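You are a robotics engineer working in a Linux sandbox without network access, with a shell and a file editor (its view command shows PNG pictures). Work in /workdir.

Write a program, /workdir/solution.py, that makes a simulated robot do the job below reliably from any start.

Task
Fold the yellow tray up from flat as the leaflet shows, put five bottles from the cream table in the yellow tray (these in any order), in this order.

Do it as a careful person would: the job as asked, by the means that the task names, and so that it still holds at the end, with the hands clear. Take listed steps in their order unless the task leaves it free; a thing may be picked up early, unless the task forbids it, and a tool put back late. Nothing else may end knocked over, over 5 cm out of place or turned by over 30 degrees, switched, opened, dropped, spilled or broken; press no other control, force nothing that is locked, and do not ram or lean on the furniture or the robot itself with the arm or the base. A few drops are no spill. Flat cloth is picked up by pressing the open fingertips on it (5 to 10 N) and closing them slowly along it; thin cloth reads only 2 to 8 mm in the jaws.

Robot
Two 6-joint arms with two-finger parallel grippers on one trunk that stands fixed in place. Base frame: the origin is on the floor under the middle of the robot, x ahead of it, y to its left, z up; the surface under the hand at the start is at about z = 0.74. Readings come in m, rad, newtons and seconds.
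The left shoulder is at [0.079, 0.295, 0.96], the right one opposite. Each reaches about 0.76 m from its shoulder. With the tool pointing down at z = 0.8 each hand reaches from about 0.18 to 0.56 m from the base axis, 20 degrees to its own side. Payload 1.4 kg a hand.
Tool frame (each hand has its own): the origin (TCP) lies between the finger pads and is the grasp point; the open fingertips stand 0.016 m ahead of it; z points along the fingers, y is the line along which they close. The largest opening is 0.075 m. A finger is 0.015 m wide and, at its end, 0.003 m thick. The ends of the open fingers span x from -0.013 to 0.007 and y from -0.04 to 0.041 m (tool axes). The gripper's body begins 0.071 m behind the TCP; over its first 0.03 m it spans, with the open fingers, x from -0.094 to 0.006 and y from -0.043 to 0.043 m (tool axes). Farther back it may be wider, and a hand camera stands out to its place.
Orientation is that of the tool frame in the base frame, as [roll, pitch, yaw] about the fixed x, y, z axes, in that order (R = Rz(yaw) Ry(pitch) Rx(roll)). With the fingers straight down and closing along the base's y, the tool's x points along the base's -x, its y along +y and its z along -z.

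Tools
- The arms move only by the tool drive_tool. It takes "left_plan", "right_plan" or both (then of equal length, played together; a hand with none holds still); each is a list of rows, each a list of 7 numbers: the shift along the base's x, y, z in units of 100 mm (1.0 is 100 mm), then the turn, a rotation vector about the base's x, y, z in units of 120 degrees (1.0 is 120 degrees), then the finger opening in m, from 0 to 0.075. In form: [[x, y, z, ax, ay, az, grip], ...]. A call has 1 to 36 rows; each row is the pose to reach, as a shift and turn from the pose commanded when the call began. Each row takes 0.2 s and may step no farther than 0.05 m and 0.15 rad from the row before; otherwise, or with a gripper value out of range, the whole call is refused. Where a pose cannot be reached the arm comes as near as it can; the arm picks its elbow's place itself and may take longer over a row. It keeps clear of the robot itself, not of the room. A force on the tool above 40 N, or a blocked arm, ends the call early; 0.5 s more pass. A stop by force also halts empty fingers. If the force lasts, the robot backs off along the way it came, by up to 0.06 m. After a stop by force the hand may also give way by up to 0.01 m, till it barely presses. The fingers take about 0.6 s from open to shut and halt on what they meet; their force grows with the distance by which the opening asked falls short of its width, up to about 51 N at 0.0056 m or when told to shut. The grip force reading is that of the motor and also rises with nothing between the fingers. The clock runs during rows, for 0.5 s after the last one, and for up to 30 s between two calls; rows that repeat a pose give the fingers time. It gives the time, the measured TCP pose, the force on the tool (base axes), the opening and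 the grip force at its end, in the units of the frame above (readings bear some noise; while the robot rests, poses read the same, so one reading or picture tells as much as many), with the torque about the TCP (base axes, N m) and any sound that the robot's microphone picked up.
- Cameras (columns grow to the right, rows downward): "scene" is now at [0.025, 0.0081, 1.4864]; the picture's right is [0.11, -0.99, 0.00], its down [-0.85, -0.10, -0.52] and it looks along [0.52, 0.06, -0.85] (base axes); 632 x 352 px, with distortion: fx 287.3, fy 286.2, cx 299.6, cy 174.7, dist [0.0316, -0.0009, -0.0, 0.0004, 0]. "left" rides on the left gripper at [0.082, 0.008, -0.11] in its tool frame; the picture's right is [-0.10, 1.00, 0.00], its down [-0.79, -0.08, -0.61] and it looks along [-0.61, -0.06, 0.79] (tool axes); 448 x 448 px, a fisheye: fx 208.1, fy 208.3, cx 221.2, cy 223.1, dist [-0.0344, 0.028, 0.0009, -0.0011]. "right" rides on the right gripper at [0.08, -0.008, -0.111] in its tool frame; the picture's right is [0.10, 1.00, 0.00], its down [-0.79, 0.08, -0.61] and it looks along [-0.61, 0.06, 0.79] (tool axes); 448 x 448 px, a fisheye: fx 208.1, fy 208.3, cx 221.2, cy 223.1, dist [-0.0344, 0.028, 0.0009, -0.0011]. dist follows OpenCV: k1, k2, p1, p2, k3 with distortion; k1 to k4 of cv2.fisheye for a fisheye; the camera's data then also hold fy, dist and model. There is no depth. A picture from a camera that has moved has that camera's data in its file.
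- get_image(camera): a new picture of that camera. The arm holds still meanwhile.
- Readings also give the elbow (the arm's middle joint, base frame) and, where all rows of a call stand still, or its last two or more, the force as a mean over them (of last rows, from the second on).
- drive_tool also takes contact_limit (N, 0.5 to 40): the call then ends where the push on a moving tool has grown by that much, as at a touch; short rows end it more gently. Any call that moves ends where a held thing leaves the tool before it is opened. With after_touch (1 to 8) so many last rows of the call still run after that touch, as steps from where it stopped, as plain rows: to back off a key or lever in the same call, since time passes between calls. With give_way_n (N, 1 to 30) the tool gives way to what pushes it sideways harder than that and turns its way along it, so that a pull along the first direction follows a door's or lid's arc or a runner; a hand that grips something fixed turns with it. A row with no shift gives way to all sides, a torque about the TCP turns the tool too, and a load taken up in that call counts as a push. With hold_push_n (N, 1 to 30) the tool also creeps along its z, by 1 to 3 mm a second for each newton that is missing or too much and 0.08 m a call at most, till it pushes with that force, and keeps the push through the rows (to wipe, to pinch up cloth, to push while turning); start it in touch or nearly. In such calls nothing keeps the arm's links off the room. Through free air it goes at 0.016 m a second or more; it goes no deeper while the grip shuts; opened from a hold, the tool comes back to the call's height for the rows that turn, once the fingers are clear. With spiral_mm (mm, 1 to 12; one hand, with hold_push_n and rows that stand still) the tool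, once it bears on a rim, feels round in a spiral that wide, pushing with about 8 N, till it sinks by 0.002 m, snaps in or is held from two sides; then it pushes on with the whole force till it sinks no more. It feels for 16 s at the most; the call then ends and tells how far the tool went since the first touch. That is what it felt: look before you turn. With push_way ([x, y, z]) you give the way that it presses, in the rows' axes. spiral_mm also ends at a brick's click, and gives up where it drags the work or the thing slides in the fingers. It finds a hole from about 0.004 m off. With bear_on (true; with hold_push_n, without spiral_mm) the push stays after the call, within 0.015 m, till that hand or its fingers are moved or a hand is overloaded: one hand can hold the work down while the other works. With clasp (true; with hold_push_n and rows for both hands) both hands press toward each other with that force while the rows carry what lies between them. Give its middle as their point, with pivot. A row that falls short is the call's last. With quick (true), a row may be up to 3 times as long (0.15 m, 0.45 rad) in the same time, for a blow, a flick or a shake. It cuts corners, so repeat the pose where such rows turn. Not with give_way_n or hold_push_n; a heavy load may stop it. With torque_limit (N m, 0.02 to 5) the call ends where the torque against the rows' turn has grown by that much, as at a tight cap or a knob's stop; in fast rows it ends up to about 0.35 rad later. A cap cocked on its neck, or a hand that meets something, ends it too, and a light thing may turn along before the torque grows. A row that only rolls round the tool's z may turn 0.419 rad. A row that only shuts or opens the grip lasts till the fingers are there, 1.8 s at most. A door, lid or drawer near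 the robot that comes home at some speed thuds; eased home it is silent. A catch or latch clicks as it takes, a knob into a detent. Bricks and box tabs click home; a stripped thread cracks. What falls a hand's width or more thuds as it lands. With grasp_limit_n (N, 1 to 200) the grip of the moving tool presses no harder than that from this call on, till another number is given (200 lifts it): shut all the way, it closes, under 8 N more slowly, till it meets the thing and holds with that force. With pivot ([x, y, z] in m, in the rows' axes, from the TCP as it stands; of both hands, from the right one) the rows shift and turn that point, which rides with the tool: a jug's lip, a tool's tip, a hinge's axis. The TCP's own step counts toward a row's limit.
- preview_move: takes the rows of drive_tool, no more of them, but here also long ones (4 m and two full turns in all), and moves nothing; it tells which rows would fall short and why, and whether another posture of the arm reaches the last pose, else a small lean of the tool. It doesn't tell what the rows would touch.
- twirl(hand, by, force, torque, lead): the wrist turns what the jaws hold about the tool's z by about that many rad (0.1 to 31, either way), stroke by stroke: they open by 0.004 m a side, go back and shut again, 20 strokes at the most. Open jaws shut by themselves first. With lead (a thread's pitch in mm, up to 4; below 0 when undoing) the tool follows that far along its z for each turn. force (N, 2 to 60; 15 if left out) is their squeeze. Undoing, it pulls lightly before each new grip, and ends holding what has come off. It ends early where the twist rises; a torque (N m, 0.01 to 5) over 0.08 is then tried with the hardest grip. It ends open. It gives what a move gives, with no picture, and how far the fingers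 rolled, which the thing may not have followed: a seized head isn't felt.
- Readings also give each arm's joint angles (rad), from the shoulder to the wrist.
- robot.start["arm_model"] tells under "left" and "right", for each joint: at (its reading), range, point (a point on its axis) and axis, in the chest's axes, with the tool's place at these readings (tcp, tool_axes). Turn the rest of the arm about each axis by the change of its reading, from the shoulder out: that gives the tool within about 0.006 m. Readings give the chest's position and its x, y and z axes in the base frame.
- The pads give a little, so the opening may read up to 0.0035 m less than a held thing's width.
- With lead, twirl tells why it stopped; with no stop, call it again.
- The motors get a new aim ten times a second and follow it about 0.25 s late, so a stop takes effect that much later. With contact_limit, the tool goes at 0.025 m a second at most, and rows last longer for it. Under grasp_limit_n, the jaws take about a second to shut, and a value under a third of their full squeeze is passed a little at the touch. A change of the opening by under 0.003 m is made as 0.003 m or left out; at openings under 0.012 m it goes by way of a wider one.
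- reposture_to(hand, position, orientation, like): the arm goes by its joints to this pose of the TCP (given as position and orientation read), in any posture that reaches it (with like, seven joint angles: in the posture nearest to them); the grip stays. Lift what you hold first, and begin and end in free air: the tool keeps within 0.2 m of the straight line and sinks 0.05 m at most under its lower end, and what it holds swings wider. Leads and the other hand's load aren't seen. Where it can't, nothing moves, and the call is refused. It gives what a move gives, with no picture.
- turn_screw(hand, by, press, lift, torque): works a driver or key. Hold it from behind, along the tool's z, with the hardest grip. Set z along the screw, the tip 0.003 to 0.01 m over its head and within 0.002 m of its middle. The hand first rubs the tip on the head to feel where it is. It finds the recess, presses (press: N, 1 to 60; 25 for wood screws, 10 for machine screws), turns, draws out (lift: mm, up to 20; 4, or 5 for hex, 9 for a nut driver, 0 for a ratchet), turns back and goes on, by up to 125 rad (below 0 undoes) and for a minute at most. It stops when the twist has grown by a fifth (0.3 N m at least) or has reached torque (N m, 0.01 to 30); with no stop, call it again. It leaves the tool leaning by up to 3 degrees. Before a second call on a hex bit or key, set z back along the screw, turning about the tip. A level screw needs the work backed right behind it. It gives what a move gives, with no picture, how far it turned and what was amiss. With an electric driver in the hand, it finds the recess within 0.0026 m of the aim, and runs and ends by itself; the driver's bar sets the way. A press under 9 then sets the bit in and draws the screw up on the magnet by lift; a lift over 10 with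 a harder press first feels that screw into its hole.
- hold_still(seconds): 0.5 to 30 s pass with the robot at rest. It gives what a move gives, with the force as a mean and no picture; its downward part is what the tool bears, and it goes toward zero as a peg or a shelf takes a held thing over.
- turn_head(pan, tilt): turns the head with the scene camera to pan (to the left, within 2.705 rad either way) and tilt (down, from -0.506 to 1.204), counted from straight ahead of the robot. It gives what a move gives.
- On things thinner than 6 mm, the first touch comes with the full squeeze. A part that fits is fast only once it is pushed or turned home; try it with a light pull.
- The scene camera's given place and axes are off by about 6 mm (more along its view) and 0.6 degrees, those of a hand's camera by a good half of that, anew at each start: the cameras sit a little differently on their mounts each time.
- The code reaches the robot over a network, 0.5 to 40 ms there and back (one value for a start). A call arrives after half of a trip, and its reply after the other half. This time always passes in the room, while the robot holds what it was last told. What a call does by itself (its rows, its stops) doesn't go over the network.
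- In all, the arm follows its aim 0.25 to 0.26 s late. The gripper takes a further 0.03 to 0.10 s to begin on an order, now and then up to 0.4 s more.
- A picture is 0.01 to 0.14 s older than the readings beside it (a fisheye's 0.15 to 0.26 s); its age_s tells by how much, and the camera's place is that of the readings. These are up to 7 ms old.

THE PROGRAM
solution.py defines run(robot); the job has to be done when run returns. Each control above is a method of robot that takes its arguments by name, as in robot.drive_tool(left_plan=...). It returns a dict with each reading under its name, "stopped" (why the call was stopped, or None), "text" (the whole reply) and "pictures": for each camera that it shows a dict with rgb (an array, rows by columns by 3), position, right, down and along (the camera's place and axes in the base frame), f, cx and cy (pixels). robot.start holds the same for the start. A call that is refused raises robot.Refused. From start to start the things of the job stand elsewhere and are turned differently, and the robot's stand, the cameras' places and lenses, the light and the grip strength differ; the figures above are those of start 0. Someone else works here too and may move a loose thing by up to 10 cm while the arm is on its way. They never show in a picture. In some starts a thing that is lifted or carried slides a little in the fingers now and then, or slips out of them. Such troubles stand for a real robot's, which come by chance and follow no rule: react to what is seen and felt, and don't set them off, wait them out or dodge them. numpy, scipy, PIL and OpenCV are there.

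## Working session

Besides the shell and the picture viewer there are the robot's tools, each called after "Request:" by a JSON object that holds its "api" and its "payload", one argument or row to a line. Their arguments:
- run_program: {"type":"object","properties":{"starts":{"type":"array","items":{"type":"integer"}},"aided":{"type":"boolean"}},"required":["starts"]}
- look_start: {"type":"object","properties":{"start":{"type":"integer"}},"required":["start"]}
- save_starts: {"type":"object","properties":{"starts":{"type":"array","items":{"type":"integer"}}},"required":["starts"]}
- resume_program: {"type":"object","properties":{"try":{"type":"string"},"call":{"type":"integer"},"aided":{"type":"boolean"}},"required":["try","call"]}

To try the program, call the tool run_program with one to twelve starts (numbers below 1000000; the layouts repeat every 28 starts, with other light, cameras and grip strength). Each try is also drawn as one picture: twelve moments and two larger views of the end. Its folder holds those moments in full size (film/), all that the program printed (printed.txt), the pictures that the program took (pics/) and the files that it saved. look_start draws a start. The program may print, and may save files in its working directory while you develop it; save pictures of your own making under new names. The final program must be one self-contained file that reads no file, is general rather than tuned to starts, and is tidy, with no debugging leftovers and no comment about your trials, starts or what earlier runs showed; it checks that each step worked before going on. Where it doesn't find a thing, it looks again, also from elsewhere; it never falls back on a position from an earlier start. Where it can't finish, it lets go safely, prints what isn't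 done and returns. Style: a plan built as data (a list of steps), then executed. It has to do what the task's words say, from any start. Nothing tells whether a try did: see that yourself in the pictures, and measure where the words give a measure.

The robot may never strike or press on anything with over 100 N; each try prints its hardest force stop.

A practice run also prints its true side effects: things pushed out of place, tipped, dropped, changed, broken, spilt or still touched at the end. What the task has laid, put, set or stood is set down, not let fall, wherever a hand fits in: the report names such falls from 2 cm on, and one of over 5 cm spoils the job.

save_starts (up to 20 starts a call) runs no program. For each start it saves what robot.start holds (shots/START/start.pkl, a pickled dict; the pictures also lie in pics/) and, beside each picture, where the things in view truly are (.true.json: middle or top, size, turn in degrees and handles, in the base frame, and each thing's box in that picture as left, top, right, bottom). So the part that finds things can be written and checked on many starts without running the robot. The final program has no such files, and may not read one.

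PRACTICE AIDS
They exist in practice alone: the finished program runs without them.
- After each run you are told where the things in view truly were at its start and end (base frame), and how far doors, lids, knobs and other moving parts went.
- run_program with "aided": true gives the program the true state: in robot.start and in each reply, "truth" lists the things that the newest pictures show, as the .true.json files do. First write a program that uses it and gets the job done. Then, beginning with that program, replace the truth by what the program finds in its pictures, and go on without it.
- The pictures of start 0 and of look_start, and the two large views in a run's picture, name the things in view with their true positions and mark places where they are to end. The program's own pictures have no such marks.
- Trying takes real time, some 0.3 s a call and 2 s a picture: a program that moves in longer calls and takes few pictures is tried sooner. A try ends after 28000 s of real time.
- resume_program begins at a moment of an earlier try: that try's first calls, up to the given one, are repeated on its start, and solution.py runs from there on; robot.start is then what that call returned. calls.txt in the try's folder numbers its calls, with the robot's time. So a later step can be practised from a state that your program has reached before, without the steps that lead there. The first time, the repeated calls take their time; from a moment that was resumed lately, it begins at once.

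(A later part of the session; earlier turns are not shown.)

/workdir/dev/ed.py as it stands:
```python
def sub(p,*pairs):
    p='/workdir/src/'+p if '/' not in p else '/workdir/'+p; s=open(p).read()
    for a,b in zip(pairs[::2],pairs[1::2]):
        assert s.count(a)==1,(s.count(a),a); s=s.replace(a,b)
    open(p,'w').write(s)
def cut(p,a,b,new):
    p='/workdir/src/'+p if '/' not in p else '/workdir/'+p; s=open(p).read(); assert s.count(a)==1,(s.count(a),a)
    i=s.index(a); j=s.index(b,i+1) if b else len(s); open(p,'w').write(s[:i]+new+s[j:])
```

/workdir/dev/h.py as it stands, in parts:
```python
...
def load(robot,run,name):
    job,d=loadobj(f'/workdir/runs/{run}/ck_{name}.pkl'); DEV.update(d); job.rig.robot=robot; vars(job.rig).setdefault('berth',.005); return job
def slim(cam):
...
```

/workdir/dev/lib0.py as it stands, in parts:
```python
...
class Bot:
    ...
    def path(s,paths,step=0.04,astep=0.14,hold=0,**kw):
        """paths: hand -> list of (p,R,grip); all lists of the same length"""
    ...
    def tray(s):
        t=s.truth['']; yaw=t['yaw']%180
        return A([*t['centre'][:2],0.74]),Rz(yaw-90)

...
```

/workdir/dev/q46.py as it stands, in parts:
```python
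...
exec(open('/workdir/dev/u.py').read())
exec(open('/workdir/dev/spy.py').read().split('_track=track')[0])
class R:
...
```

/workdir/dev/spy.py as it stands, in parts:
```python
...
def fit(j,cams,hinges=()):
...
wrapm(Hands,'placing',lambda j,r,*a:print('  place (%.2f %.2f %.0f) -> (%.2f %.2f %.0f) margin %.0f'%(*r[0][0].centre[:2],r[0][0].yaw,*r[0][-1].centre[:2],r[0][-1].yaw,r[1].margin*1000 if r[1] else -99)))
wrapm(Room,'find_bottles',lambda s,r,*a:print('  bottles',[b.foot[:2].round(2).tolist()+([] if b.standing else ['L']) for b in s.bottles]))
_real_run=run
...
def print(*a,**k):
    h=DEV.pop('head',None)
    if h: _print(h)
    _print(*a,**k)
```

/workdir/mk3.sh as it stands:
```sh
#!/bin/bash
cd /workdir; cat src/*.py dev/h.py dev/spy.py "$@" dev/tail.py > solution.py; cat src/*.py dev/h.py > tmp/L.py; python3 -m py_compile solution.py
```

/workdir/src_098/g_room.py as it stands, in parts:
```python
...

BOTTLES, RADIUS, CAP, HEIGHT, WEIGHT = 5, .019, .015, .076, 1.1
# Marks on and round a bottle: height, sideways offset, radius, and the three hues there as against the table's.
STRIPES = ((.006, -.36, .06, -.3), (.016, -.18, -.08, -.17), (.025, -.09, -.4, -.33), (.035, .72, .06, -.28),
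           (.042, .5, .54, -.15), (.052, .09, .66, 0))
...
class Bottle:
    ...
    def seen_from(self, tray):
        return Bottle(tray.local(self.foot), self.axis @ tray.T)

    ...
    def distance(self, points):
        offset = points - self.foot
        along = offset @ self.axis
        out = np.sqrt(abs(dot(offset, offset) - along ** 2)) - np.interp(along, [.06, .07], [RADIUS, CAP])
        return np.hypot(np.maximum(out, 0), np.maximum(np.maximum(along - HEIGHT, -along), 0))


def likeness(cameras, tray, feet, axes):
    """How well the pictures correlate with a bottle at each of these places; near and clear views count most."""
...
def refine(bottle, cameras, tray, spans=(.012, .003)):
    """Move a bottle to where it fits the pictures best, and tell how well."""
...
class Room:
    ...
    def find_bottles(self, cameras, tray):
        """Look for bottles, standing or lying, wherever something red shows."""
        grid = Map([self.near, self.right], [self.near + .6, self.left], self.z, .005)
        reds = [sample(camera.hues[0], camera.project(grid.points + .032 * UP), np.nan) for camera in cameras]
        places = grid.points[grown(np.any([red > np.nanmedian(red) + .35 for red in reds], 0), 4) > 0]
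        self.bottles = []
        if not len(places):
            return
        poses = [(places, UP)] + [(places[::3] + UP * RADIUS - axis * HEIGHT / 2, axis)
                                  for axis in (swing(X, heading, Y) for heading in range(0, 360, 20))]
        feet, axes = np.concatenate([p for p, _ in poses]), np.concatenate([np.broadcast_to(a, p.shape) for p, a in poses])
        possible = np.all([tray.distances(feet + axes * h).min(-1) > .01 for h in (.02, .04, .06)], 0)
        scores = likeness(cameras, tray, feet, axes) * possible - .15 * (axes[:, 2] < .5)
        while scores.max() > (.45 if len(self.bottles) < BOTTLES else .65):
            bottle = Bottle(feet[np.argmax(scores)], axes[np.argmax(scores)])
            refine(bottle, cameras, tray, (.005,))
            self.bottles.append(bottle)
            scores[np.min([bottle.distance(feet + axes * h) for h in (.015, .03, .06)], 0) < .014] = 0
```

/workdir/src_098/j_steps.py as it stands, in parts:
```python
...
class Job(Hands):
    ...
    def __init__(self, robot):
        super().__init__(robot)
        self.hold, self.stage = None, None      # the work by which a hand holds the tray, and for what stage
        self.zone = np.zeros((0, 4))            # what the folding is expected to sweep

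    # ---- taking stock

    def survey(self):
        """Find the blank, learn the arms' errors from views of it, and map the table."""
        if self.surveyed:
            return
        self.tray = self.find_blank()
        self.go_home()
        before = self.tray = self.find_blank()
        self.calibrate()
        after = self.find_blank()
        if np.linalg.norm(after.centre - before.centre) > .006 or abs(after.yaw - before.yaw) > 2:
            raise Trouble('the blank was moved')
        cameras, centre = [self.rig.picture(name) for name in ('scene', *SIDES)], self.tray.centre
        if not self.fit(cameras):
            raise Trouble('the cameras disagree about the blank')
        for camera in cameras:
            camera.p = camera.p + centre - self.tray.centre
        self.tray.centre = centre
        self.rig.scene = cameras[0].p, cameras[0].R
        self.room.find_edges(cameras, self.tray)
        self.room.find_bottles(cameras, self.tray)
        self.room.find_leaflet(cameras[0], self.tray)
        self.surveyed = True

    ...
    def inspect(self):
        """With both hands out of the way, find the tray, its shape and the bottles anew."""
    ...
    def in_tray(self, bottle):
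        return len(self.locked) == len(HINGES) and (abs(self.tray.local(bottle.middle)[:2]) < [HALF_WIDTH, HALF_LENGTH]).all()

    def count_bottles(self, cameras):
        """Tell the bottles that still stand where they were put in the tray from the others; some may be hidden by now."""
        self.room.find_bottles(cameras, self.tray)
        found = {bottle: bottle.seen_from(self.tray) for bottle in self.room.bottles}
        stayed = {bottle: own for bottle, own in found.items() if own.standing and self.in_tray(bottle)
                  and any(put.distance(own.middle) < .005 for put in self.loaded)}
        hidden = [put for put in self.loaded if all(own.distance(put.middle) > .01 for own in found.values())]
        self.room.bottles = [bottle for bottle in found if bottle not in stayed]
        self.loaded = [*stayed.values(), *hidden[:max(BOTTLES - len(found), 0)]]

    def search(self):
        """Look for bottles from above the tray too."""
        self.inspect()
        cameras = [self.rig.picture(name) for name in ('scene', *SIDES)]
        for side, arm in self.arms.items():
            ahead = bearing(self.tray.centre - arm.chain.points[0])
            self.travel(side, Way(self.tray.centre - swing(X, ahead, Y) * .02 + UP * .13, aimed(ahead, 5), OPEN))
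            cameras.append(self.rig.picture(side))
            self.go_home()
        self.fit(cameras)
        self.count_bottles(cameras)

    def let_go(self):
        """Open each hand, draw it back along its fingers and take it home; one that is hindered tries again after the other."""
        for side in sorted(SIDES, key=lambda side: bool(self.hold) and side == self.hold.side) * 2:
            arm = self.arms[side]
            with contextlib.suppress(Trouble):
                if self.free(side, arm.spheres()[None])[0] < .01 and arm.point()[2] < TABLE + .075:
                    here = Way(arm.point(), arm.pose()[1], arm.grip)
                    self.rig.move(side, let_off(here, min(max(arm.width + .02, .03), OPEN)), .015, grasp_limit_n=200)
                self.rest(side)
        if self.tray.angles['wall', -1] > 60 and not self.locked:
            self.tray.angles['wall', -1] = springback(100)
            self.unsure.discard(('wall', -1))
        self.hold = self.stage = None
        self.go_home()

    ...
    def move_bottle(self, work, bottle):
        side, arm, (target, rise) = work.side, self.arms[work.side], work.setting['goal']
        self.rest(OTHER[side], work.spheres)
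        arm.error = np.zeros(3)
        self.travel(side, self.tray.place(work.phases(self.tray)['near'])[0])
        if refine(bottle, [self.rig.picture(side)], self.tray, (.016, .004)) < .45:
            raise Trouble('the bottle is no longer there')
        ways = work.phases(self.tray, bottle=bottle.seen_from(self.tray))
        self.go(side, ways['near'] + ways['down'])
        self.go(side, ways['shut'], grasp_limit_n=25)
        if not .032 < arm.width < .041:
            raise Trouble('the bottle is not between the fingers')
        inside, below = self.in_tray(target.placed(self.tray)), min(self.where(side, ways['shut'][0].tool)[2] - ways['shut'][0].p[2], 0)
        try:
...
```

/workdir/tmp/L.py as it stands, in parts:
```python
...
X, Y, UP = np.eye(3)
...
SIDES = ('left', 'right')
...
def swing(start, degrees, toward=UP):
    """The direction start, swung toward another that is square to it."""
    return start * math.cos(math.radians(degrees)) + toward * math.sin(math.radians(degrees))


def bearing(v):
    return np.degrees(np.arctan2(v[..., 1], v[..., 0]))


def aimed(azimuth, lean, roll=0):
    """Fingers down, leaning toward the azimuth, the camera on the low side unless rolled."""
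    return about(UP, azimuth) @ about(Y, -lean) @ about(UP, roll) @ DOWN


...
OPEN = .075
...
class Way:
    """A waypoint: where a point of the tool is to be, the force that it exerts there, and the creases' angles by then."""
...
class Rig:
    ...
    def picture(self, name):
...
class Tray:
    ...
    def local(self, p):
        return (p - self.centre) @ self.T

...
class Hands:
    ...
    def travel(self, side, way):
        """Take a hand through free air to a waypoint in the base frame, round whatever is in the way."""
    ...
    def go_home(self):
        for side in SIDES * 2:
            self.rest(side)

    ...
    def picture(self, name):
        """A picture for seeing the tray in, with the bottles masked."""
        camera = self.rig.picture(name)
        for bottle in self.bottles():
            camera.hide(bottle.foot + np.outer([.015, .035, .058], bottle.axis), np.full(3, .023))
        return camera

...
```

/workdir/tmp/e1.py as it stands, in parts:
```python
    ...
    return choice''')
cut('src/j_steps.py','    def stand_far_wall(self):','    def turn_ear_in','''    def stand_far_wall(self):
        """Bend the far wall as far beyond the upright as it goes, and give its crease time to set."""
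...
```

View /workdir/tmp/m.png

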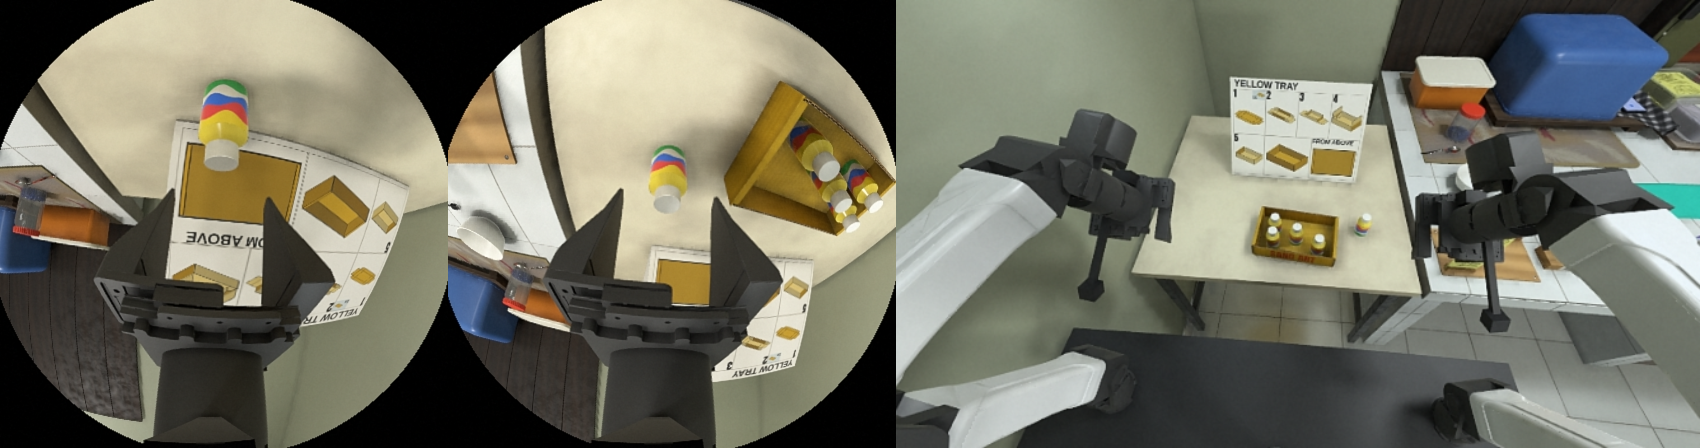

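```bash
cd /workdir; python3 - <<'E'
import sys; sys.path.insert(0,'dev')
from ed import *
print(open('dev/ed.py').read())
sub('src/g_room.py',
'''        """Look for bottles, standing or lying, wherever something red shows."""''',
'''        """Look for bottles, standing or lying, wherever something red shows; give them with their likeness."""''',
'''        self.bottles = []
        if not len(places):
            return
''','''        found = {}
        if not len(places):
            return found
''',
'''        while scores.max() > (.45 if len(self.bottles) < BOTTLES else .65):''','''        while scores.max() > (FAINT if len(found) < BOTTLES else .65):''',
'''            refine(bottle, cameras, tray, (.005,))
            self.bottles.append(bottle)
''','''            found[bottle] = refine(bottle, cameras, tray, (.005,))
''',
'''for h in (.015, .03, .06)], 0) < .014] = 0
''','''for h in (.015, .03, .06)], 0) < .014] = 0
        return found
''',
'''BOTTLES, RADIUS, CAP, HEIGHT, WEIGHT = 5, .019, .015, .076, 1.1
''','''BOTTLES, RADIUS, CAP, HEIGHT, WEIGHT = 5, .019, .015, .076, 1.1
FAINT, CLEAR = .45, .52     # how like a bottle a find has to be to count at all, and to count for more than memory
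''')
cut('src/j_steps.py','    def count_bottles','    def let_go','''    def count_bottles(self, cameras):
        """Find the bottles, of which some known ones may be hidden by now, and tell which stand where they were put in the tray."""
        found = self.room.find_bottles(cameras, self.tray)
        hidden = {known: CLEAR + .01 * likeness(cameras, self.tray, known.foot[None], known.axis[None])[0] for known in self.bottles()
                  if known is not self.handled and all(bottle.distance(known.middle) > .01 for bottle in found)}
        bottles = sorted([*found, *hidden], key={**found, **hidden}.get, reverse=True)[:max(BOTTLES, len(found))]
        stayed = [bottle for bottle in bottles if bottle.standing and self.in_tray(bottle)
                  and any(put.distance(self.tray.local(bottle.middle)) < .005 for put in self.loaded)]
        self.room.bottles = [bottle for bottle in bottles if bottle not in stayed]
        self.loaded = [bottle.seen_from(self.tray) for bottle in stayed]

    def search(self):
        """Look for bottles from above the tray too, with each hand that gets there."""
        self.inspect()
        cameras = [self.rig.picture(name) for name in ('scene', *SIDES)]
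        for side, arm in self.arms.items():
            ahead = bearing(self.tray.centre - arm.chain.points[0])
            with contextlib.suppress(Trouble):
                self.travel(side, Way(self.tray.centre - swing(X, ahead, Y) * .02 + UP * .13, aimed(ahead, 5), OPEN))
                cameras.append(self.rig.picture(side))
            self.go_home()
        self.fit(cameras)
        self.count_bottles(cameras)

''')
sub('src/j_steps.py','        self.room.find_bottles(cameras, self.tray)\n        self.room.find_leaflet','        self.room.bottles = list(self.room.find_bottles(cameras, self.tray))\n        self.room.find_leaflet',
'''        self.zone = np.zeros((0, 4))            # what the folding is expected to sweep
''','''        self.zone = np.zeros((0, 4))            # what the folding is expected to sweep
        self.handled = None                     # the bottle last gone for, whose old place is not to be trusted
''',
'''        if refine(bottle, [self.rig.picture(side)], self.tray, (.016, .004)) < .45:''','''        self.handled = bottle
        if refine(bottle, [self.rig.picture(side)], self.tray, (.016, .004)) < FAINT:''')
sub('dev/spy.py',"for b in s.bottles]))","for b in r]))")
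sub('dev/h.py',"vars(job.rig).setdefault('berth',.005);","vars(job.rig).setdefault('berth',.005); vars(job).setdefault('handled',None);")
E
grep -n "CLEAR\b\|FAINT" src/*.py; sed -n '/def count_bottles/,/def let_go/p' src/j_steps.py; grep -n find_bottles dev/dry.py; cat dryall.sh
```

```text
def sub(p,*pairs):
    p='/workdir/src/'+p if '/' not in p else '/workdir/'+p; s=open(p).read()
    for a,b in zip(pairs[::2],pairs[1::2]):
        assert s.count(a)==1,(s.count(a),a); s=s.replace(a,b)
    open(p,'w').write(s)
def cut(p,a,b,new):
    p='/workdir/src/'+p if '/' not in p else '/workdir/'+p; s=open(p).read(); assert s.count(a)==1,(s.count(a),a)
    i=s.index(a); j=s.index(b,i+1) if b else len(s); open(p,'w').write(s[:i]+new+s[j:])

src/g_room.py:5:FAINT, CLEAR = .45, .52     # how like a bottle a find has to be to count at all, and to count for more than memory
src/g_room.py:169:        while scores.max() > (FAINT if len(found) < BOTTLES else .65):
src/j_steps.py:87:        hidden = {known: CLEAR + .01 * likeness(cameras, self.tray, known.foot[None], known.axis[None])[0] for known in self.bottles()
src/j_steps.py:500:        if refine(bottle, [self.rig.picture(side)], self.tray, (.016, .004)) < FAINT:
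    def count_bottles(self, cameras):
        """Find the bottles, of which some known ones may be hidden by now, and tell which stand where they were put in the tray."""
        found = self.room.find_bottles(cameras, self.tray)
        hidden = {known: CLEAR + .01 * likeness(cameras, self.tray, known.foot[None], known.axis[None])[0] for known in self.bottles()
                  if known is not self.handled and all(bottle.distance(known.middle) > .01 for bottle in found)}
        bottles = sorted([*found, *hidden], key={**found, **hidden}.get, reverse=True)[:max(BOTTLES, len(found))]
        stayed = [bottle for bottle in bottles if bottle.standing and self.in_tray(bottle)
                  and any(put.distance(self.tray.local(bottle.middle)) < .005 for put in self.loaded)]
        self.room.bottles = [bottle for bottle in bottles if bottle not in stayed]
        self.loaded = [bottle.seen_from(self.tray) for bottle in stayed]

    def search(self):
        """Look for bottles from above the tray too, with each hand that gets there."""
        self.inspect()
        cameras = [self.rig.picture(name) for name in ('scene', *SIDES)]
        for side, arm in self.arms.items():
            ahead = bearing(self.tray.centre - arm.chain.points[0])
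            with contextlib.suppress(Trouble):
                self.travel(side, Way(self.tray.centre - swing(X, ahead, Y) * .02 + UP * .13, aimed(ahead, 5), OPEN))
                cameras.append(self.rig.picture(side))
            self.go_home()
        self.fit(cameras)
        self.count_bottles(cameras)

    def let_go(self):
#!/bin/bash
# dryall.sh [layouts...] : dry runs in two processes -> tmp/dry_[01].txt
cd /workdir; cp tmp/L.py tmp/Ldry.py
python3 - "$@" <<'P' > tmp/drylist.txt
import glob,os,sys
rs=sorted(glob.glob('/workdir/runs/*/ck_0.pkl'),key=lambda s:int(s.split('/')[-2].split('_')[0])); d={int(r.split('start')[1].split('/')[0])%28:r.split('/')[-2] for r in rs}
for k in ([int(a) for a in sys.argv[1:]] or sorted(d)): print(d[k])
P
export OMP_NUM_THREADS=1 OPENBLAS_NUM_THREADS=1
for k in 0 1; do python3 dev/dry.py $(awk "NR%2==$k" tmp/drylist.txt) > tmp/dry_$k.txt 2>&1 & done; wait
```

```bash
cd /workdir; cat src/a_math.py src/c_cam.py src/e_tray.py
```

```text
"""Fold a roll-end card tray up from flat and stand five bottles in it."""
import contextlib
import functools
import itertools
import math
import re

import cv2
import numpy as np
from scipy.ndimage import map_coordinates
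from scipy.optimize import least_squares
from scipy.spatial.transform import Rotation

A = np.array
X, Y, UP = np.eye(3)
DOWN = np.diag([-1., 1., -1.])
SIDES = ('left', 'right')
OTHER = {'left': 'right', 'right': 'left'}


class Trouble(Exception):
    """A step did not go as planned."""


# ---------------------------------------------------------------- geometry

def unit(v):
    v = A(v, float)
    return v / length(v)[..., None]


def turn(vector):
    return cv2.Rodrigues(A(vector, float))[0]


def about(axis, degrees):
    return turn(A(axis) * math.radians(degrees))


def rotvec(R):
    return Rotation.from_matrix(R).as_rotvec()


def square(M):
    """The rotation nearest to M."""
    u, _, vt = np.linalg.svd(M)
    return u @ vt


def swing(start, degrees, toward=UP):
    """The direction start, swung toward another that is square to it."""
    return start * math.cos(math.radians(degrees)) + toward * math.sin(math.radians(degrees))


def bearing(v):
    return np.degrees(np.arctan2(v[..., 1], v[..., 0]))


def aimed(azimuth, lean, roll=0):
    """Fingers down, leaning toward the azimuth, the camera on the low side unless rolled."""
    return about(UP, azimuth) @ about(Y, -lean) @ about(UP, roll) @ DOWN


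def wrap(angle):
    return (angle + np.pi) % (2 * np.pi) - np.pi


def dot(a, b):
    return np.einsum('...i,...i', a, b)


def length(v):
    return np.sqrt(dot(v, v))


def box_distance(points, low, high):
    return length(points - np.clip(points, low, high))


# ---------------------------------------------------------------- cameras

class Camera:
    """A picture with its lens and its place in the base frame."""

    def __init__(self, picture):
        self.rgb = picture['rgb']
        self.p = A(picture['position'], float)
        self.R = square(A([picture['right'], picture['down'], picture['along']]).T)
        self.f = A([picture['f'], picture.get('fy', picture['f'])])
        self.centre = A([picture['cx'], picture['cy']])
        self.dist = A(picture.get('dist', [0] * 5), float)
        self.fisheye = picture.get('model') == 'fisheye'
        self.doubt = A([.006] * 3 + [.01] * 3)          # of its place (m) and axes (rad)
        self.read_colours()

    def read_colours(self):
        """Maps of each pixel's colour, and of whether it shows card or the robot."""
        smooth = cv2.GaussianBlur(self.rgb.astype(np.float32), (0, 0), .6)
        red, green, blue = np.moveaxis(smooth, -1, 0)
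        self.light = (red + green) / 2
        self.yellow = self.light - blue
        self.card = ramp(self.yellow / (self.light + 8), .38, .53) * (green > .58 * red) * (red > .9 * green)
        self.hues = [3 * (red - green) / (red + green + 30), 2 * self.yellow / (self.light + blue + 30), .6 * np.log(self.light + 10)]
        dark = ((smooth.max(2) < 95) & (np.ptp(smooth, axis=2) < 16)).astype(np.uint8)
        self.hidden = grown(cv2.morphologyEx(dark, cv2.MORPH_OPEN, np.ones((7, 7), np.uint8)), 2)
        self.arms = np.zeros_like(dark)

    def hide(self, centres, radii):
        """Mark what lies behind these spheres."""
        distances = np.linalg.norm(centres - self.p, axis=1)
        ahead = (centres - self.p) @ self.R[:, 2] > .15 * distances
        for pixel, radius in zip(self.project(centres[ahead]), (self.f[0] * radii / distances)[ahead]):
            cv2.circle(self.arms, tuple(int(c) for c in pixel), int(radius + 2), 1, -1)
        self.hidden |= self.arms

    def project(self, points, p=None, R=None):
        """Pixels of points, seen from the camera's place or from another."""
        v = (A(points, float) - (self.p if p is None else p)) @ (self.R if R is None else R)
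        d = self.dist
        if self.fisheye:
            r = np.hypot(v[..., 0], v[..., 1]) + 1e-12
            angle = np.minimum(np.arctan2(r, v[..., 2]), 1.7)
            xy = v[..., :2] * (angle * np.polyval([*d[3::-1], 1], angle ** 2) / r)[..., None]
        else:
            x, y = np.moveaxis(np.clip(v[..., :2] / np.maximum(v[..., 2:], 1e-3), -3, 3), -1, 0)
            r = x * x + y * y
            k = 1 + r * (d[0] + r * (d[1] + r * d[4]))
            xy = np.stack([x * k + 2 * d[2] * x * y + d[3] * (r + 2 * x * x),
                           y * k + 2 * d[3] * x * y + d[2] * (r + 2 * y * y)], -1)
        return xy * self.f + self.centre

    def rays(self, pixels):
        xy = (A(pixels, float) - self.centre) / self.f
        if self.fisheye:
            r = angle = np.hypot(xy[..., 0], xy[..., 1]) + 1e-12
            for _ in range(12):
                angle = r / np.polyval([*self.dist[3::-1], 1], angle ** 2)
            v = np.concatenate([xy * (np.sin(angle) / r)[..., None], np.cos(angle)[..., None]], -1)
        else:
            xy = cv2.undistortPoints(xy.reshape(-1, 1, 2), np.eye(3), self.dist).reshape(xy.shape)
            v = unit(np.concatenate([xy, np.ones_like(xy[..., :1])], -1))
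        return v @ self.R.T

    def at_height(self, pixels, z):
        rays = self.rays(pixels)
        return self.p + rays * ((z - self.p[2]) / rays[..., 2])[..., None]


def ramp(value, low, high):
    return np.clip((value - low) / (high - low), 0, 1)


def grown(mask, cells):
    return cv2.dilate(mask.astype(np.uint8), cv2.getStructuringElement(cv2.MORPH_ELLIPSE, (2 * cells + 1,) * 2))


def sample(image, pixels, outside=0., order=1):
    return map_coordinates(image, [pixels[..., 1], pixels[..., 0]], order=order, cval=outside)


def fingertip_pixel(camera, guess):
    """The upper end of the dark finger near a pixel, or None."""
    x0, y0 = np.round(guess).astype(int) - 16
    zoom = 6
    patch = camera.rgb[y0:y0 + 40, x0:x0 + 33].max(2).astype(np.float32)
    patch = cv2.resize(patch, None, fx=zoom, fy=zoom, interpolation=cv2.INTER_CUBIC)
    dark, light = np.percentile(patch, [4, 70])
    count, labels, stats, _ = cv2.connectedComponentsWithStats((patch < dark + .45 * (light - dark)).astype(np.uint8))
    if count < 2:
        return None
    ys, xs = np.nonzero(labels == 1 + np.argmax(stats[1:, 4]))
    end = ys < ys.min() + 2 * zoom
    if ys.min() == 0 or np.ptp(xs[end]) > 8 * zoom:
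        return None
    return A([x0, y0]) + (A([xs[end].mean(), ys.min()]) + .5) / zoom - .5


# ---------------------------------------------------------------- the tray's pattern
# Tray frame: origin under the floor's middle, x across (away from the robot), y along (to the left).
# s = -1 or 1 names the near or far long wall, e = -1 or 1 the right or left end.

CARD = .003
HALF_WIDTH, HALF_LENGTH = .069, .113        # the floor, to its creases
WALL, EAR_ROOT, EAR, OUTER, TOP, INNER = .0483, .110, .066, .0485, .0065, .047
FLAP = OUTER + TOP + INNER
CREASED, STANDING = 37, 70                  # a wall's angle from which it can be clamped, and can take its ears
TURNED_IN, LIFTED = 78, 25                  # the angles from which an ear and an end flap are ready for rolling
CURLED = 20                                 # the angle of an end's ridge from which it has been rolled before


def pattern():
    """Each panel's parent, hinge point, hinge axis and outline in the flat blank."""
    w, n, z = HALF_WIDTH, HALF_LENGTH, CARD / 2
    ridge, lip = n + OUTER, n + OUTER + TOP
    panels = {'floor': (None, None, None, A([(w, -n), (w, n), (-w, n), (-w, -n)]))}
    for s in (1, -1):
        outline = A([(w, -.1115), (w + WALL, -.1115), (w + WALL, .1115), (w, .1115)])
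        panels['wall', s] = 'floor', A([s * w, 0, z]), -s * Y, outline * [s, 1]
        for e in (1, -1):
            outline = A([(.1155, .110), (.113, .150), (.0997, .176), (.0765, .176), (.0727, .172), (.0727, .110)])
            panels['ear', s, e] = ('wall', s), A([0, e * EAR_ROOT, z]), e * X, outline * [s, e]
    for e in (1, -1):
        for name, parent, y0, y1, x0, x1 in (('outer', 'floor', n, ridge, .0705, .0705),
                                             ('top', ('outer', e), ridge, lip, .067, .067),
                                             ('inner', ('top', e), lip, lip + INNER, .0667, .0638)):
            panels[name, e] = parent, A([0, e * y0, z]), e * X, A([(x0, y0), (x1, y1), (-x1, y1), (-x0, y0)]) * [1, e]
    return panels


def hangs_on(name, hinge):
    return name == hinge or (name != 'floor' and hangs_on(PANELS[name][0], hinge))


PANELS = pattern()
NAMES = list(PANELS)
HINGES = NAMES[1:]
MOVES = {hinge: A([hangs_on(name, hinge) for name in NAMES]) for hinge in HINGES}
BOUNDS = np.hstack([[[*outline.min(0), 0], [*outline.max(0), CARD]] for *_, outline in PANELS.values()]).astype(np.float32)


def rim():
    """Points along the cut edges, creases and slots: place, outward direction, panel, whether cut."""
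    cut = {'wall': (1,), 'ear': (0, 1, 2, 4), 'outer': (0, 2), 'top': (), 'inner': (0, 1, 2)}
    bent = {'wall': (3,), 'ear': (5,), 'outer': (1, 3), 'top': (1, 3), 'inner': (3,)}
    rows = []
    for index, name in enumerate(HINGES, 1):
        outline = PANELS[name][3]
        for edge in cut[name[0]] + bent[name[0]]:
            a, b = outline[edge], outline[(edge + 1) % len(outline)]
            out = unit([b[1] - a[1], a[0] - b[0]])
            out *= np.sign(out @ (a - outline.mean(0)))
            count = max(2, round(np.linalg.norm(b - a) / .007))
            for f in (np.arange(count) + .7) / (count + .4):
                p = a + (b - a) * f
                on_tab = name[0] == 'inner' and edge == 1 and .021 < abs(p[0]) < .052
                if not on_tab:
                    rows.append(([*p, 0], [*out, 0], index, edge in cut[name[0]]))
    for s, e, x in itertools.product((1, -1), (1, -1), (.027, .036, .046)):
        rows.append(([s * x, e * .1045, 0], e * Y, 0, True))
    return [A(column) for column in zip(*rows)]


RIM = rim()


def end_shape(e, outer, top, inner):
    return {('outer', e): outer, ('top', e): top, ('inner', e): inner}


@functools.lru_cache(256)
def fold(angles):
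    """Axes and origins of all panels in the tray frame."""
    out = {'floor': (np.eye(3), np.zeros(3))}
    for name, angle in zip(HINGES, angles):
        parent, point, axis, _ = PANELS[name]
        (R, t), bend = out[parent], about(axis, angle)
        out[name] = R @ bend, t + R @ (point - bend @ point)
    return [A(column) for column in zip(*out.values())]


class Tray:
    """Where the tray is and how far each crease is folded (degrees)."""

    def __init__(self, centre, yaw, angles=None):
        self.centre, self.yaw = A(centre, float), yaw
        self.angles = {**dict.fromkeys(HINGES, 0.), **(angles or {})}

    @property
    def T(self):
        return about(UP, self.yaw)

    def folded(self, angles):
        return Tray(self.centre, self.yaw, {**self.angles, **angles})

    def rolled(self, e):
        return self.angles['outer', e] > 80 and self.angles['top', e] + self.angles['inner', e] > 150

    def at(self, p):
        return self.centre + A(p, float) @ self.T.T

    def local(self, p):
        return (p - self.centre) @ self.T

    def place(self, ways):
        """Waypoints given in the tray frame, in the base frame."""
        T = self.T
        return [way.but(p=self.centre + T @ way.p, R=T @ way.R, force=T @ way.force) for way in ways]

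    def frames(self):
        """Axes and origins of all panels in the base frame."""
        R, t = fold(tuple(self.angles[name] for name in HINGES))
        return self.T @ R, self.at(t)

    def outlines(self):
        """Each panel's corners in the base frame."""
        return [np.c_[outline, np.full(len(outline), CARD / 2)] @ R.T + t
                for (*_, outline), R, t in zip(PANELS.values(), *self.frames())]

    def rim(self):
        R, t = (part[RIM[2][::2]] for part in self.frames())
        return (R @ RIM[0][::2, :, None])[..., 0] + t

    def distances(self, points):
        """From each point to each panel."""
        R, t = self.frames()
        local = (points.reshape(-1, 3) @ np.hstack(R) - (t[:, None] @ R).ravel()).astype(np.float32)
        local -= np.clip(local, *BOUNDS)
        return np.sqrt(local ** 2 @ np.eye(len(R), dtype=np.float32).repeat(3, 0)).reshape(*points.shape[:-1], -1)


def cast(frames, eye, rays):
    """Distance along each ray to the first panel that it meets."""
    nearest = np.full(len(rays), np.inf)
    for (*_, outline), R, t in zip(PANELS.values(), *frames):
        o, d = (eye - t) @ R, rays @ R
        reach = (CARD * (o[2] > CARD / 2) - o[2]) / np.where(abs(d[:, 2]) < 1e-9, 1e-9, d[:, 2])
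        rel = (o[:2] + d[:, :2] * reach[:, None])[:, None] - outline
        edge = np.roll(outline, -1, 0) - outline
        turns = edge[:, 0] * rel[..., 1] - edge[:, 1] * rel[..., 0]
        hit = (reach > 0) & ((turns >= 0).all(1) | (turns <= 0).all(1))
        nearest[hit] = np.minimum(nearest, reach)[hit]
    return nearest
```

```bash
cd /workdir; cat src/f_sight.py; sed -n 134,172p src/i_job.py
```

```text
# ---------------------------------------------------------------- seeing the tray

class Edges:
    """The rim points that a camera should see, and the nearest edge of the card across each in its picture."""

    def __init__(self, camera, frames, radius, panels=None):
        keep = slice(None) if panels is None else panels[RIM[2]]
        points, out, panel, cut = (column[keep] for column in RIM)
        R, t, eye = frames[0][panel], frames[1][panel], camera.p
        normal, out = R[:, :, 2], (R @ out[..., None])[..., 0]
        points = (R @ (points + np.outer(dot(eye - t, normal) > CARD / 2, CARD * UP))[..., None])[..., 0] + t
        distance, ray, inside = np.linalg.norm(points - eye, axis=1), unit(points - eye), points - out * .002 - eye
        behind, before = np.split(cast(frames, eye, unit(np.r_[points + out * .003 - eye, inside])), 2)
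        outline, face = np.isinf(behind), -dot(ray, out) * CARD / distance * camera.f[0]
        pixels = camera.project(points)
        seen = ((before > np.linalg.norm(inside, axis=1) - .002) & (abs(dot(ray, normal)) > .15)
                & (outline | (cut & (face > 1.5)) | (panel == 0)) & (sample(camera.hidden, pixels, 1, 0) == 0))
        self.points, self.panel, self.cut, self.outline, pixels, out, normal = (
            column[seen] for column in (points, panel, cut, outline, pixels, out, normal))
        slopes = (camera.project(self.points[:, None] + 1e-4 * np.eye(3)) - pixels[:, None]) / 1e-4
        along = unit((np.cross(normal, out)[:, None] @ slopes)[:, 0] + 1e-9)
        across = along[:, ::-1] * [1, -1]
        across *= np.sign(dot(across, (out[:, None] @ slopes)[:, 0]))[:, None]
        self.slope = (slopes @ across[..., None])[..., 0]
        steps = np.arange(-radius - 3, radius + 3.01, .5)
        line = pixels[:, None] + across[:, None] * steps[:, None]
        value = sum(sample(camera.yellow, line + along[:, None] * k) for k in (-1.5, 0, 1.5)) / 3
        card, hidden = sample(camera.card, line), sample(camera.hidden, line, 1, 0)
        drop, where, row = value[:, :-4] - value[:, 4:], steps[2:-2], np.arange(len(pixels))
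        share = drop / (value[:, :-4] + 25) * card[:, :-4] * (1 - hidden[:, 4:])
        best = np.argmax((np.minimum(share, .3 + .2 * share) * (1 - .3 * abs(where) / radius))[:, 4:-4], 1) + 4
        near = best[:, None] + np.arange(-3, 4)
        weight = np.maximum(drop[row[:, None], near] - .4 * drop[row, best][:, None], 0)
        self.off = dot(weight, where[near]) / (weight.sum(1) + 1e-6)
        bare = card[row, np.minimum(best + 8, len(steps) - 1)] < .7
        self.found = (share[row, best] > .15) & (bare | ~self.outline)
        self.pixels, self.across = pixels, across

    def score(self):
        """How well the picture bears the rim out."""
        return ((self.found - .5) * np.where(self.outline, 1, .6) * np.where(self.cut, 1, .4)).sum()


def track(tray, cameras, free=(), radii=(12, 8, 6, 4, 3, 3)):
    """Shift the tray, bend the free creases and nudge the cameras until the rim lies on the pictures' edges.

    Gives, for each camera, how many rim points it should see and how many agree."""
    first = 3 + len(free)
    doubt = np.r_[.01, .01, .05, [.2] * len(free), np.concatenate([camera.doubt for camera in cameras])]
    total = np.zeros(len(doubt))
    for radius in radii:
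        frames, rows, offs, trust = tray.frames(), [], [], []
        edges = [Edges(camera, frames, radius * (1 if camera.fisheye else .6)) for camera in cameras]
        for k, (camera, edge) in enumerate(zip(cameras, edges)):
            p, g, panel = edge.points[edge.found], edge.slope[edge.found], edge.panel[edge.found]
            J = np.zeros((len(p), len(doubt)))
            J[:, :3] = np.c_[g[:, :2], np.cross(p - tray.centre, g)[:, 2]]
            for i, hinge in enumerate(free, 3):
                (_, point, axis, _), (R, t) = PANELS[hinge], (part[NAMES.index(hinge)] for part in frames)
                J[:, i] = np.cross(p - R @ point - t, g) @ R @ axis * MOVES[hinge][panel]
            J[:, first + 6 * k:][:, :6] = -np.c_[g, np.cross(p - camera.p, g)]
            rows.append(J)
            offs.append(edge.off[edge.found])
            trust.append((np.where(edge.cut, 1, .15) * np.where(edge.outline, 1, .4))[edge.found])
        J, off, trust, step = np.concatenate(rows), np.concatenate(offs), np.concatenate(trust), 0 * total
        for spread in radius * A([.8, .5, .3, .2]):
            weight = trust / (spread ** 2 + (off - J @ step) ** 2) * .5
            step = np.linalg.solve(J.T * weight @ J + np.diag(doubt ** -2.), J.T * weight @ off - total / doubt ** 2)
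        total += step
        tray.centre, tray.yaw = tray.centre + [*step[:2], 0], tray.yaw + math.degrees(step[2])
        for hinge, bend in zip(free, step[3:]):
            tray.angles[hinge] += math.degrees(bend)
        for camera, nudge in zip(cameras, step[first:].reshape(-1, 6)):
            camera.p, camera.R = camera.p + nudge[:3], turn(nudge[3:]) @ camera.R
    return A([(len(edge.off), (edge.found & (abs(edge.off) < 1.5)).sum()) for edge in edges])


def silhouette(camera, frames, panels):
    """The pixels that some panels cover."""
    image = np.zeros(camera.card.shape, np.uint8)
    for (*_, outline), R, t in itertools.compress(zip(PANELS.values(), *frames), panels):
        points = np.linspace(outline, np.roll(outline, -1, 0), 6, False, axis=1).reshape(-1, 2) @ R[:, :2].T + t
        for face in camera.project(points + R[:, 2] * np.linspace(0, CARD, 3)[:, None, None]):
            cv2.fillPoly(image, [np.round(face * 16).astype(np.int32)], 1, shift=4)
    return image


def guess(tray, cameras, hinge):
    """Try a crease at all angles and keep the one that the pictures bear out best; in doubt, the one expected.

    An end that was rolled in before is tried shut and at all stages of springing open."""
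    shapes = [{hinge: angle} for angle in np.arange(-4, 93, 4.)]
    if hinge[0] == 'outer' and tray.angles['top', hinge[1]] > CURLED:
        shapes = [end_shape(hinge[1], outer, *curl) for outer in range(12, 73, 6) for curl in ((12, 4), (45, 8), (56, 62))]
        shapes.append({**end_shape(hinge[1], 90, 72, 107), ('wall', 1): 88, ('wall', -1): 89})
    trials = [tray.folded(shape).frames() for shape in shapes]
    scores = A([-.15 * abs(shape[hinge] - tray.angles[hinge]) for shape in shapes])
    for camera in cameras:
        card = cv2.morphologyEx((camera.card > .5).astype(np.uint8), cv2.MORPH_CLOSE, np.ones((7, 7), np.uint8))
        area = (np.linalg.norm(tray.centre - camera.p) / camera.f[0]) ** 2 / 2e-5
        evidence = (camera.card - 1 + grown(card, 1)) * (1 - camera.hidden) * (1 - silhouette(camera, trials[0], ~MOVES[hinge])) * area
        scores += [evidence[silhouette(camera, frames, MOVES[hinge]) > 0].sum()
                   + .5 * Edges(camera, frames, 4 if camera.fisheye else 1.5, MOVES[hinge]).score() for frames in trials]
    tray.angles.update(shapes[np.argmax(scores)])


class Map:
    """A grid over the table's plane, rows along x and columns along y."""

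    def __init__(self, low, high, z, cell):
        self.low, self.cell = A(low, float), cell
        self.x, self.y = (np.arange(a, b, cell) for a, b in zip(low, high))
        self.points = np.stack(np.broadcast_arrays(self.x[:, None], self.y, z), -1)

    def draw(self, polygons):
        image = np.zeros(self.points.shape[:2], np.uint8)
        for corners in polygons:
            cv2.fillConvexPoly(image, np.round((corners[:, :2] - self.low) / self.cell * 16).astype(np.int32)[:, ::-1], 1, shift=4)
        return image


def locate(tray, camera, yaws):
    """Search the whole table for the tray, in the shape that it is thought to have."""
    z, cell, half = tray.centre[2], .004, .28
    table, patch = Map([-.1, -.6], [1.1, .8], z, cell), Map(tray.centre[:2] - half, tray.centre[:2] + half, z, cell)
    pixels = camera.project(table.points)
    card = ((2 * sample(camera.card, pixels) - 1) * (1 - sample(camera.hidden, pixels, 1, 0))).astype(np.float32)
    matches = []
    for yaw in yaws:
        shadow = patch.draw([camera.p + (corners - camera.p) * (z - camera.p[2]) / (corners[:, 2:] - camera.p[2])
                             for corners in Tray(tray.centre, yaw, tray.angles).outlines()])
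        template = 2 * shadow.astype(np.float32) - cv2.dilate(shadow, np.ones((9, 9), np.uint8))
        _, score, _, (column, row) = cv2.minMaxLoc(cv2.matchTemplate(card, template, cv2.TM_CCORR))
        matches.append((score / abs(template).sum(), yaw, table.points[row, column] + [half, half, 0]))
    score, tray.yaw, tray.centre = max(matches, key=lambda match: match[0])
    return score


def mount_shift(arm, cameras):
    """How far a hand camera sits from its given place, by where it shows the open fingertips; None if it does not."""
    tips = A([[.0083, y - .0007, .0119] for y in (-.0385, .0385)])
    shifts, (p, R) = [], arm.mount
    for camera in cameras:
        pixels = [fingertip_pixel(camera, near) for near in camera.project(tips, p, R)]
        if all(pixel is not None for pixel in pixels):
            fit = least_squares(lambda x: (camera.project(tips, p + x, R) - pixels).ravel(), np.zeros(3))
            if abs(fit.fun).max() < 1:
                shifts.append(fit.x)
    return np.median(shifts, 0) if shifts else None


def calibrate(views, blank):
    """Fit the arms' joint offsets and play and their cameras' mounts to their views of the blank, and give its place.

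    For each arm, views lists cameras, each with the tray as it was fitted to that camera alone."""
    data = [(arm, mount_shift(arm, [camera for camera, _ in pairs]),
             *map(A, zip(*[(camera.read, camera.heading, seen.local(camera.p), seen.T.T @ camera.R) for camera, seen in pairs])))
            for arm, pairs in views.items()]

    def placed(x):
        return Tray(blank.centre + [*x[:2], 0], blank.yaw + math.degrees(x[2]))

    def misfit(x):
        tray, errors = placed(x), [x[:3] / [.01, .01, .015]]
        for (arm, shift, read, heading, p_seen, R_seen), own in zip(data, x[3:].reshape(-1, 18)):
            p, R = arm.chain.fk(read + own[:6] - own[6:12] * heading)[:2]
            place, axes = arm.mounted(own[12:15], own[15:])
            errors += [(p + R @ place - tray.at(p_seen)).ravel() / .0015,
                       rotvec(R @ axes @ np.swapaxes(tray.T @ R_seen, 1, 2)).ravel() / .006,
                       own[:6] / [.015, .015, .02, .04, .04, .04], (own[6:12] - .005) / .004, own[15:] / .004,
                       own[12:15] / .003 if shift is None else (own[12:15] - shift) / .0002]
        return np.concatenate(errors)

    start = np.concatenate([np.zeros(3)] + [np.r_[arm.offset, arm.play, arm.mount_shift, arm.mount_turn] for arm in views])
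    x = least_squares(misfit, start, loss='soft_l1', x_scale=.01).x
    for arm, own in zip(views, x[3:].reshape(-1, 18)):
        arm.goal = arm.goal + own[:6] - arm.offset
        arm.offset, arm.play, arm.mount_shift, arm.mount_turn = own[:6], np.maximum(own[6:12], 0), own[12:15], own[15:]
    return placed(x)


    def land(self, side, way):
        """Bring a fingertip down onto the table by sight."""
        arm, height = self.arms[side], 1
        self.go(side, [way.but(UP * .008)], .02)
        for _ in range(6):
            self.look(side, tool=way.tool)
            miss, last, height = way.p - self.where(side, way.tool), height, arm.point(way.tool)[2]
            if miss[2] > -.0003 or (miss[2] > -.002 and last - height < .0007):
                return
            astray = np.hypot(*miss[:2]) > .003 and miss[2] < -.004
            miss[2] = miss[2] + .004 if astray else max(miss[2] - .001, -.005)
            self.rig.move(side, [arm.aim(way.tool).but(self.tray.T @ miss, rows=2)], .004)

    def viewpoints(self, side, count):
        """Unlike postures from which a hand's camera sees much of the blank."""
        arm, rng, n = self.arms[side], self.rng, 1500
        tips = self.tray.centre + rng.uniform([-.25, -.25, .095], [.04, .25, .13], (n, 3))
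        R = A([aimed(b + rng.uniform(-50, 50), rng.uniform(0, 35), rng.uniform(-90, 90)) for b in bearing(tips - arm.chain.points[0])])
        q, room = arm.chain.ik(tips - R @ TIP, R)
        q, R, tips = (column[room > .15] for column in (q, R, tips))
        place, axes = arm.mounted()
        corners = np.concatenate(self.tray.outlines())
        rays = unit((corners - (tips + R @ (place - TIP))[:, None]) @ R @ axes)
        seen = ((rays[..., 2] > .62) & (rays[..., 1] < .05)).sum(1) * (self.free(side, arm.chain.spheres(q, OPEN)) > .012)
        q, chosen = q[seen >= min(.6 * seen.max(), np.sort(seen)[-30:][0]) + 1e-9], [arm.goal]
        for _ in range(count):
            chosen.append(q[np.argmax(np.linalg.norm((q[:, None] - chosen) * [2, 2, 2, 1, 1, .6], axis=2).min(1))])
        p, R = arm.chain.fk(sorted(chosen[1:], key=lambda q: q[5]))[:2]
        return [Way(tcp + axes @ TIP, axes, OPEN) for tcp, axes in zip(p, R)]

    def calibrate(self):
        blank, views = self.tray, {}
        for side, arm in self.arms.items():
            self.rig.picture(side)
            for way in self.viewpoints(side, 6):
                with contextlib.suppress(Trouble):
                    self.travel(side, way)
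                camera, seen = self.rig.picture(side), self.tray.folded({})
```

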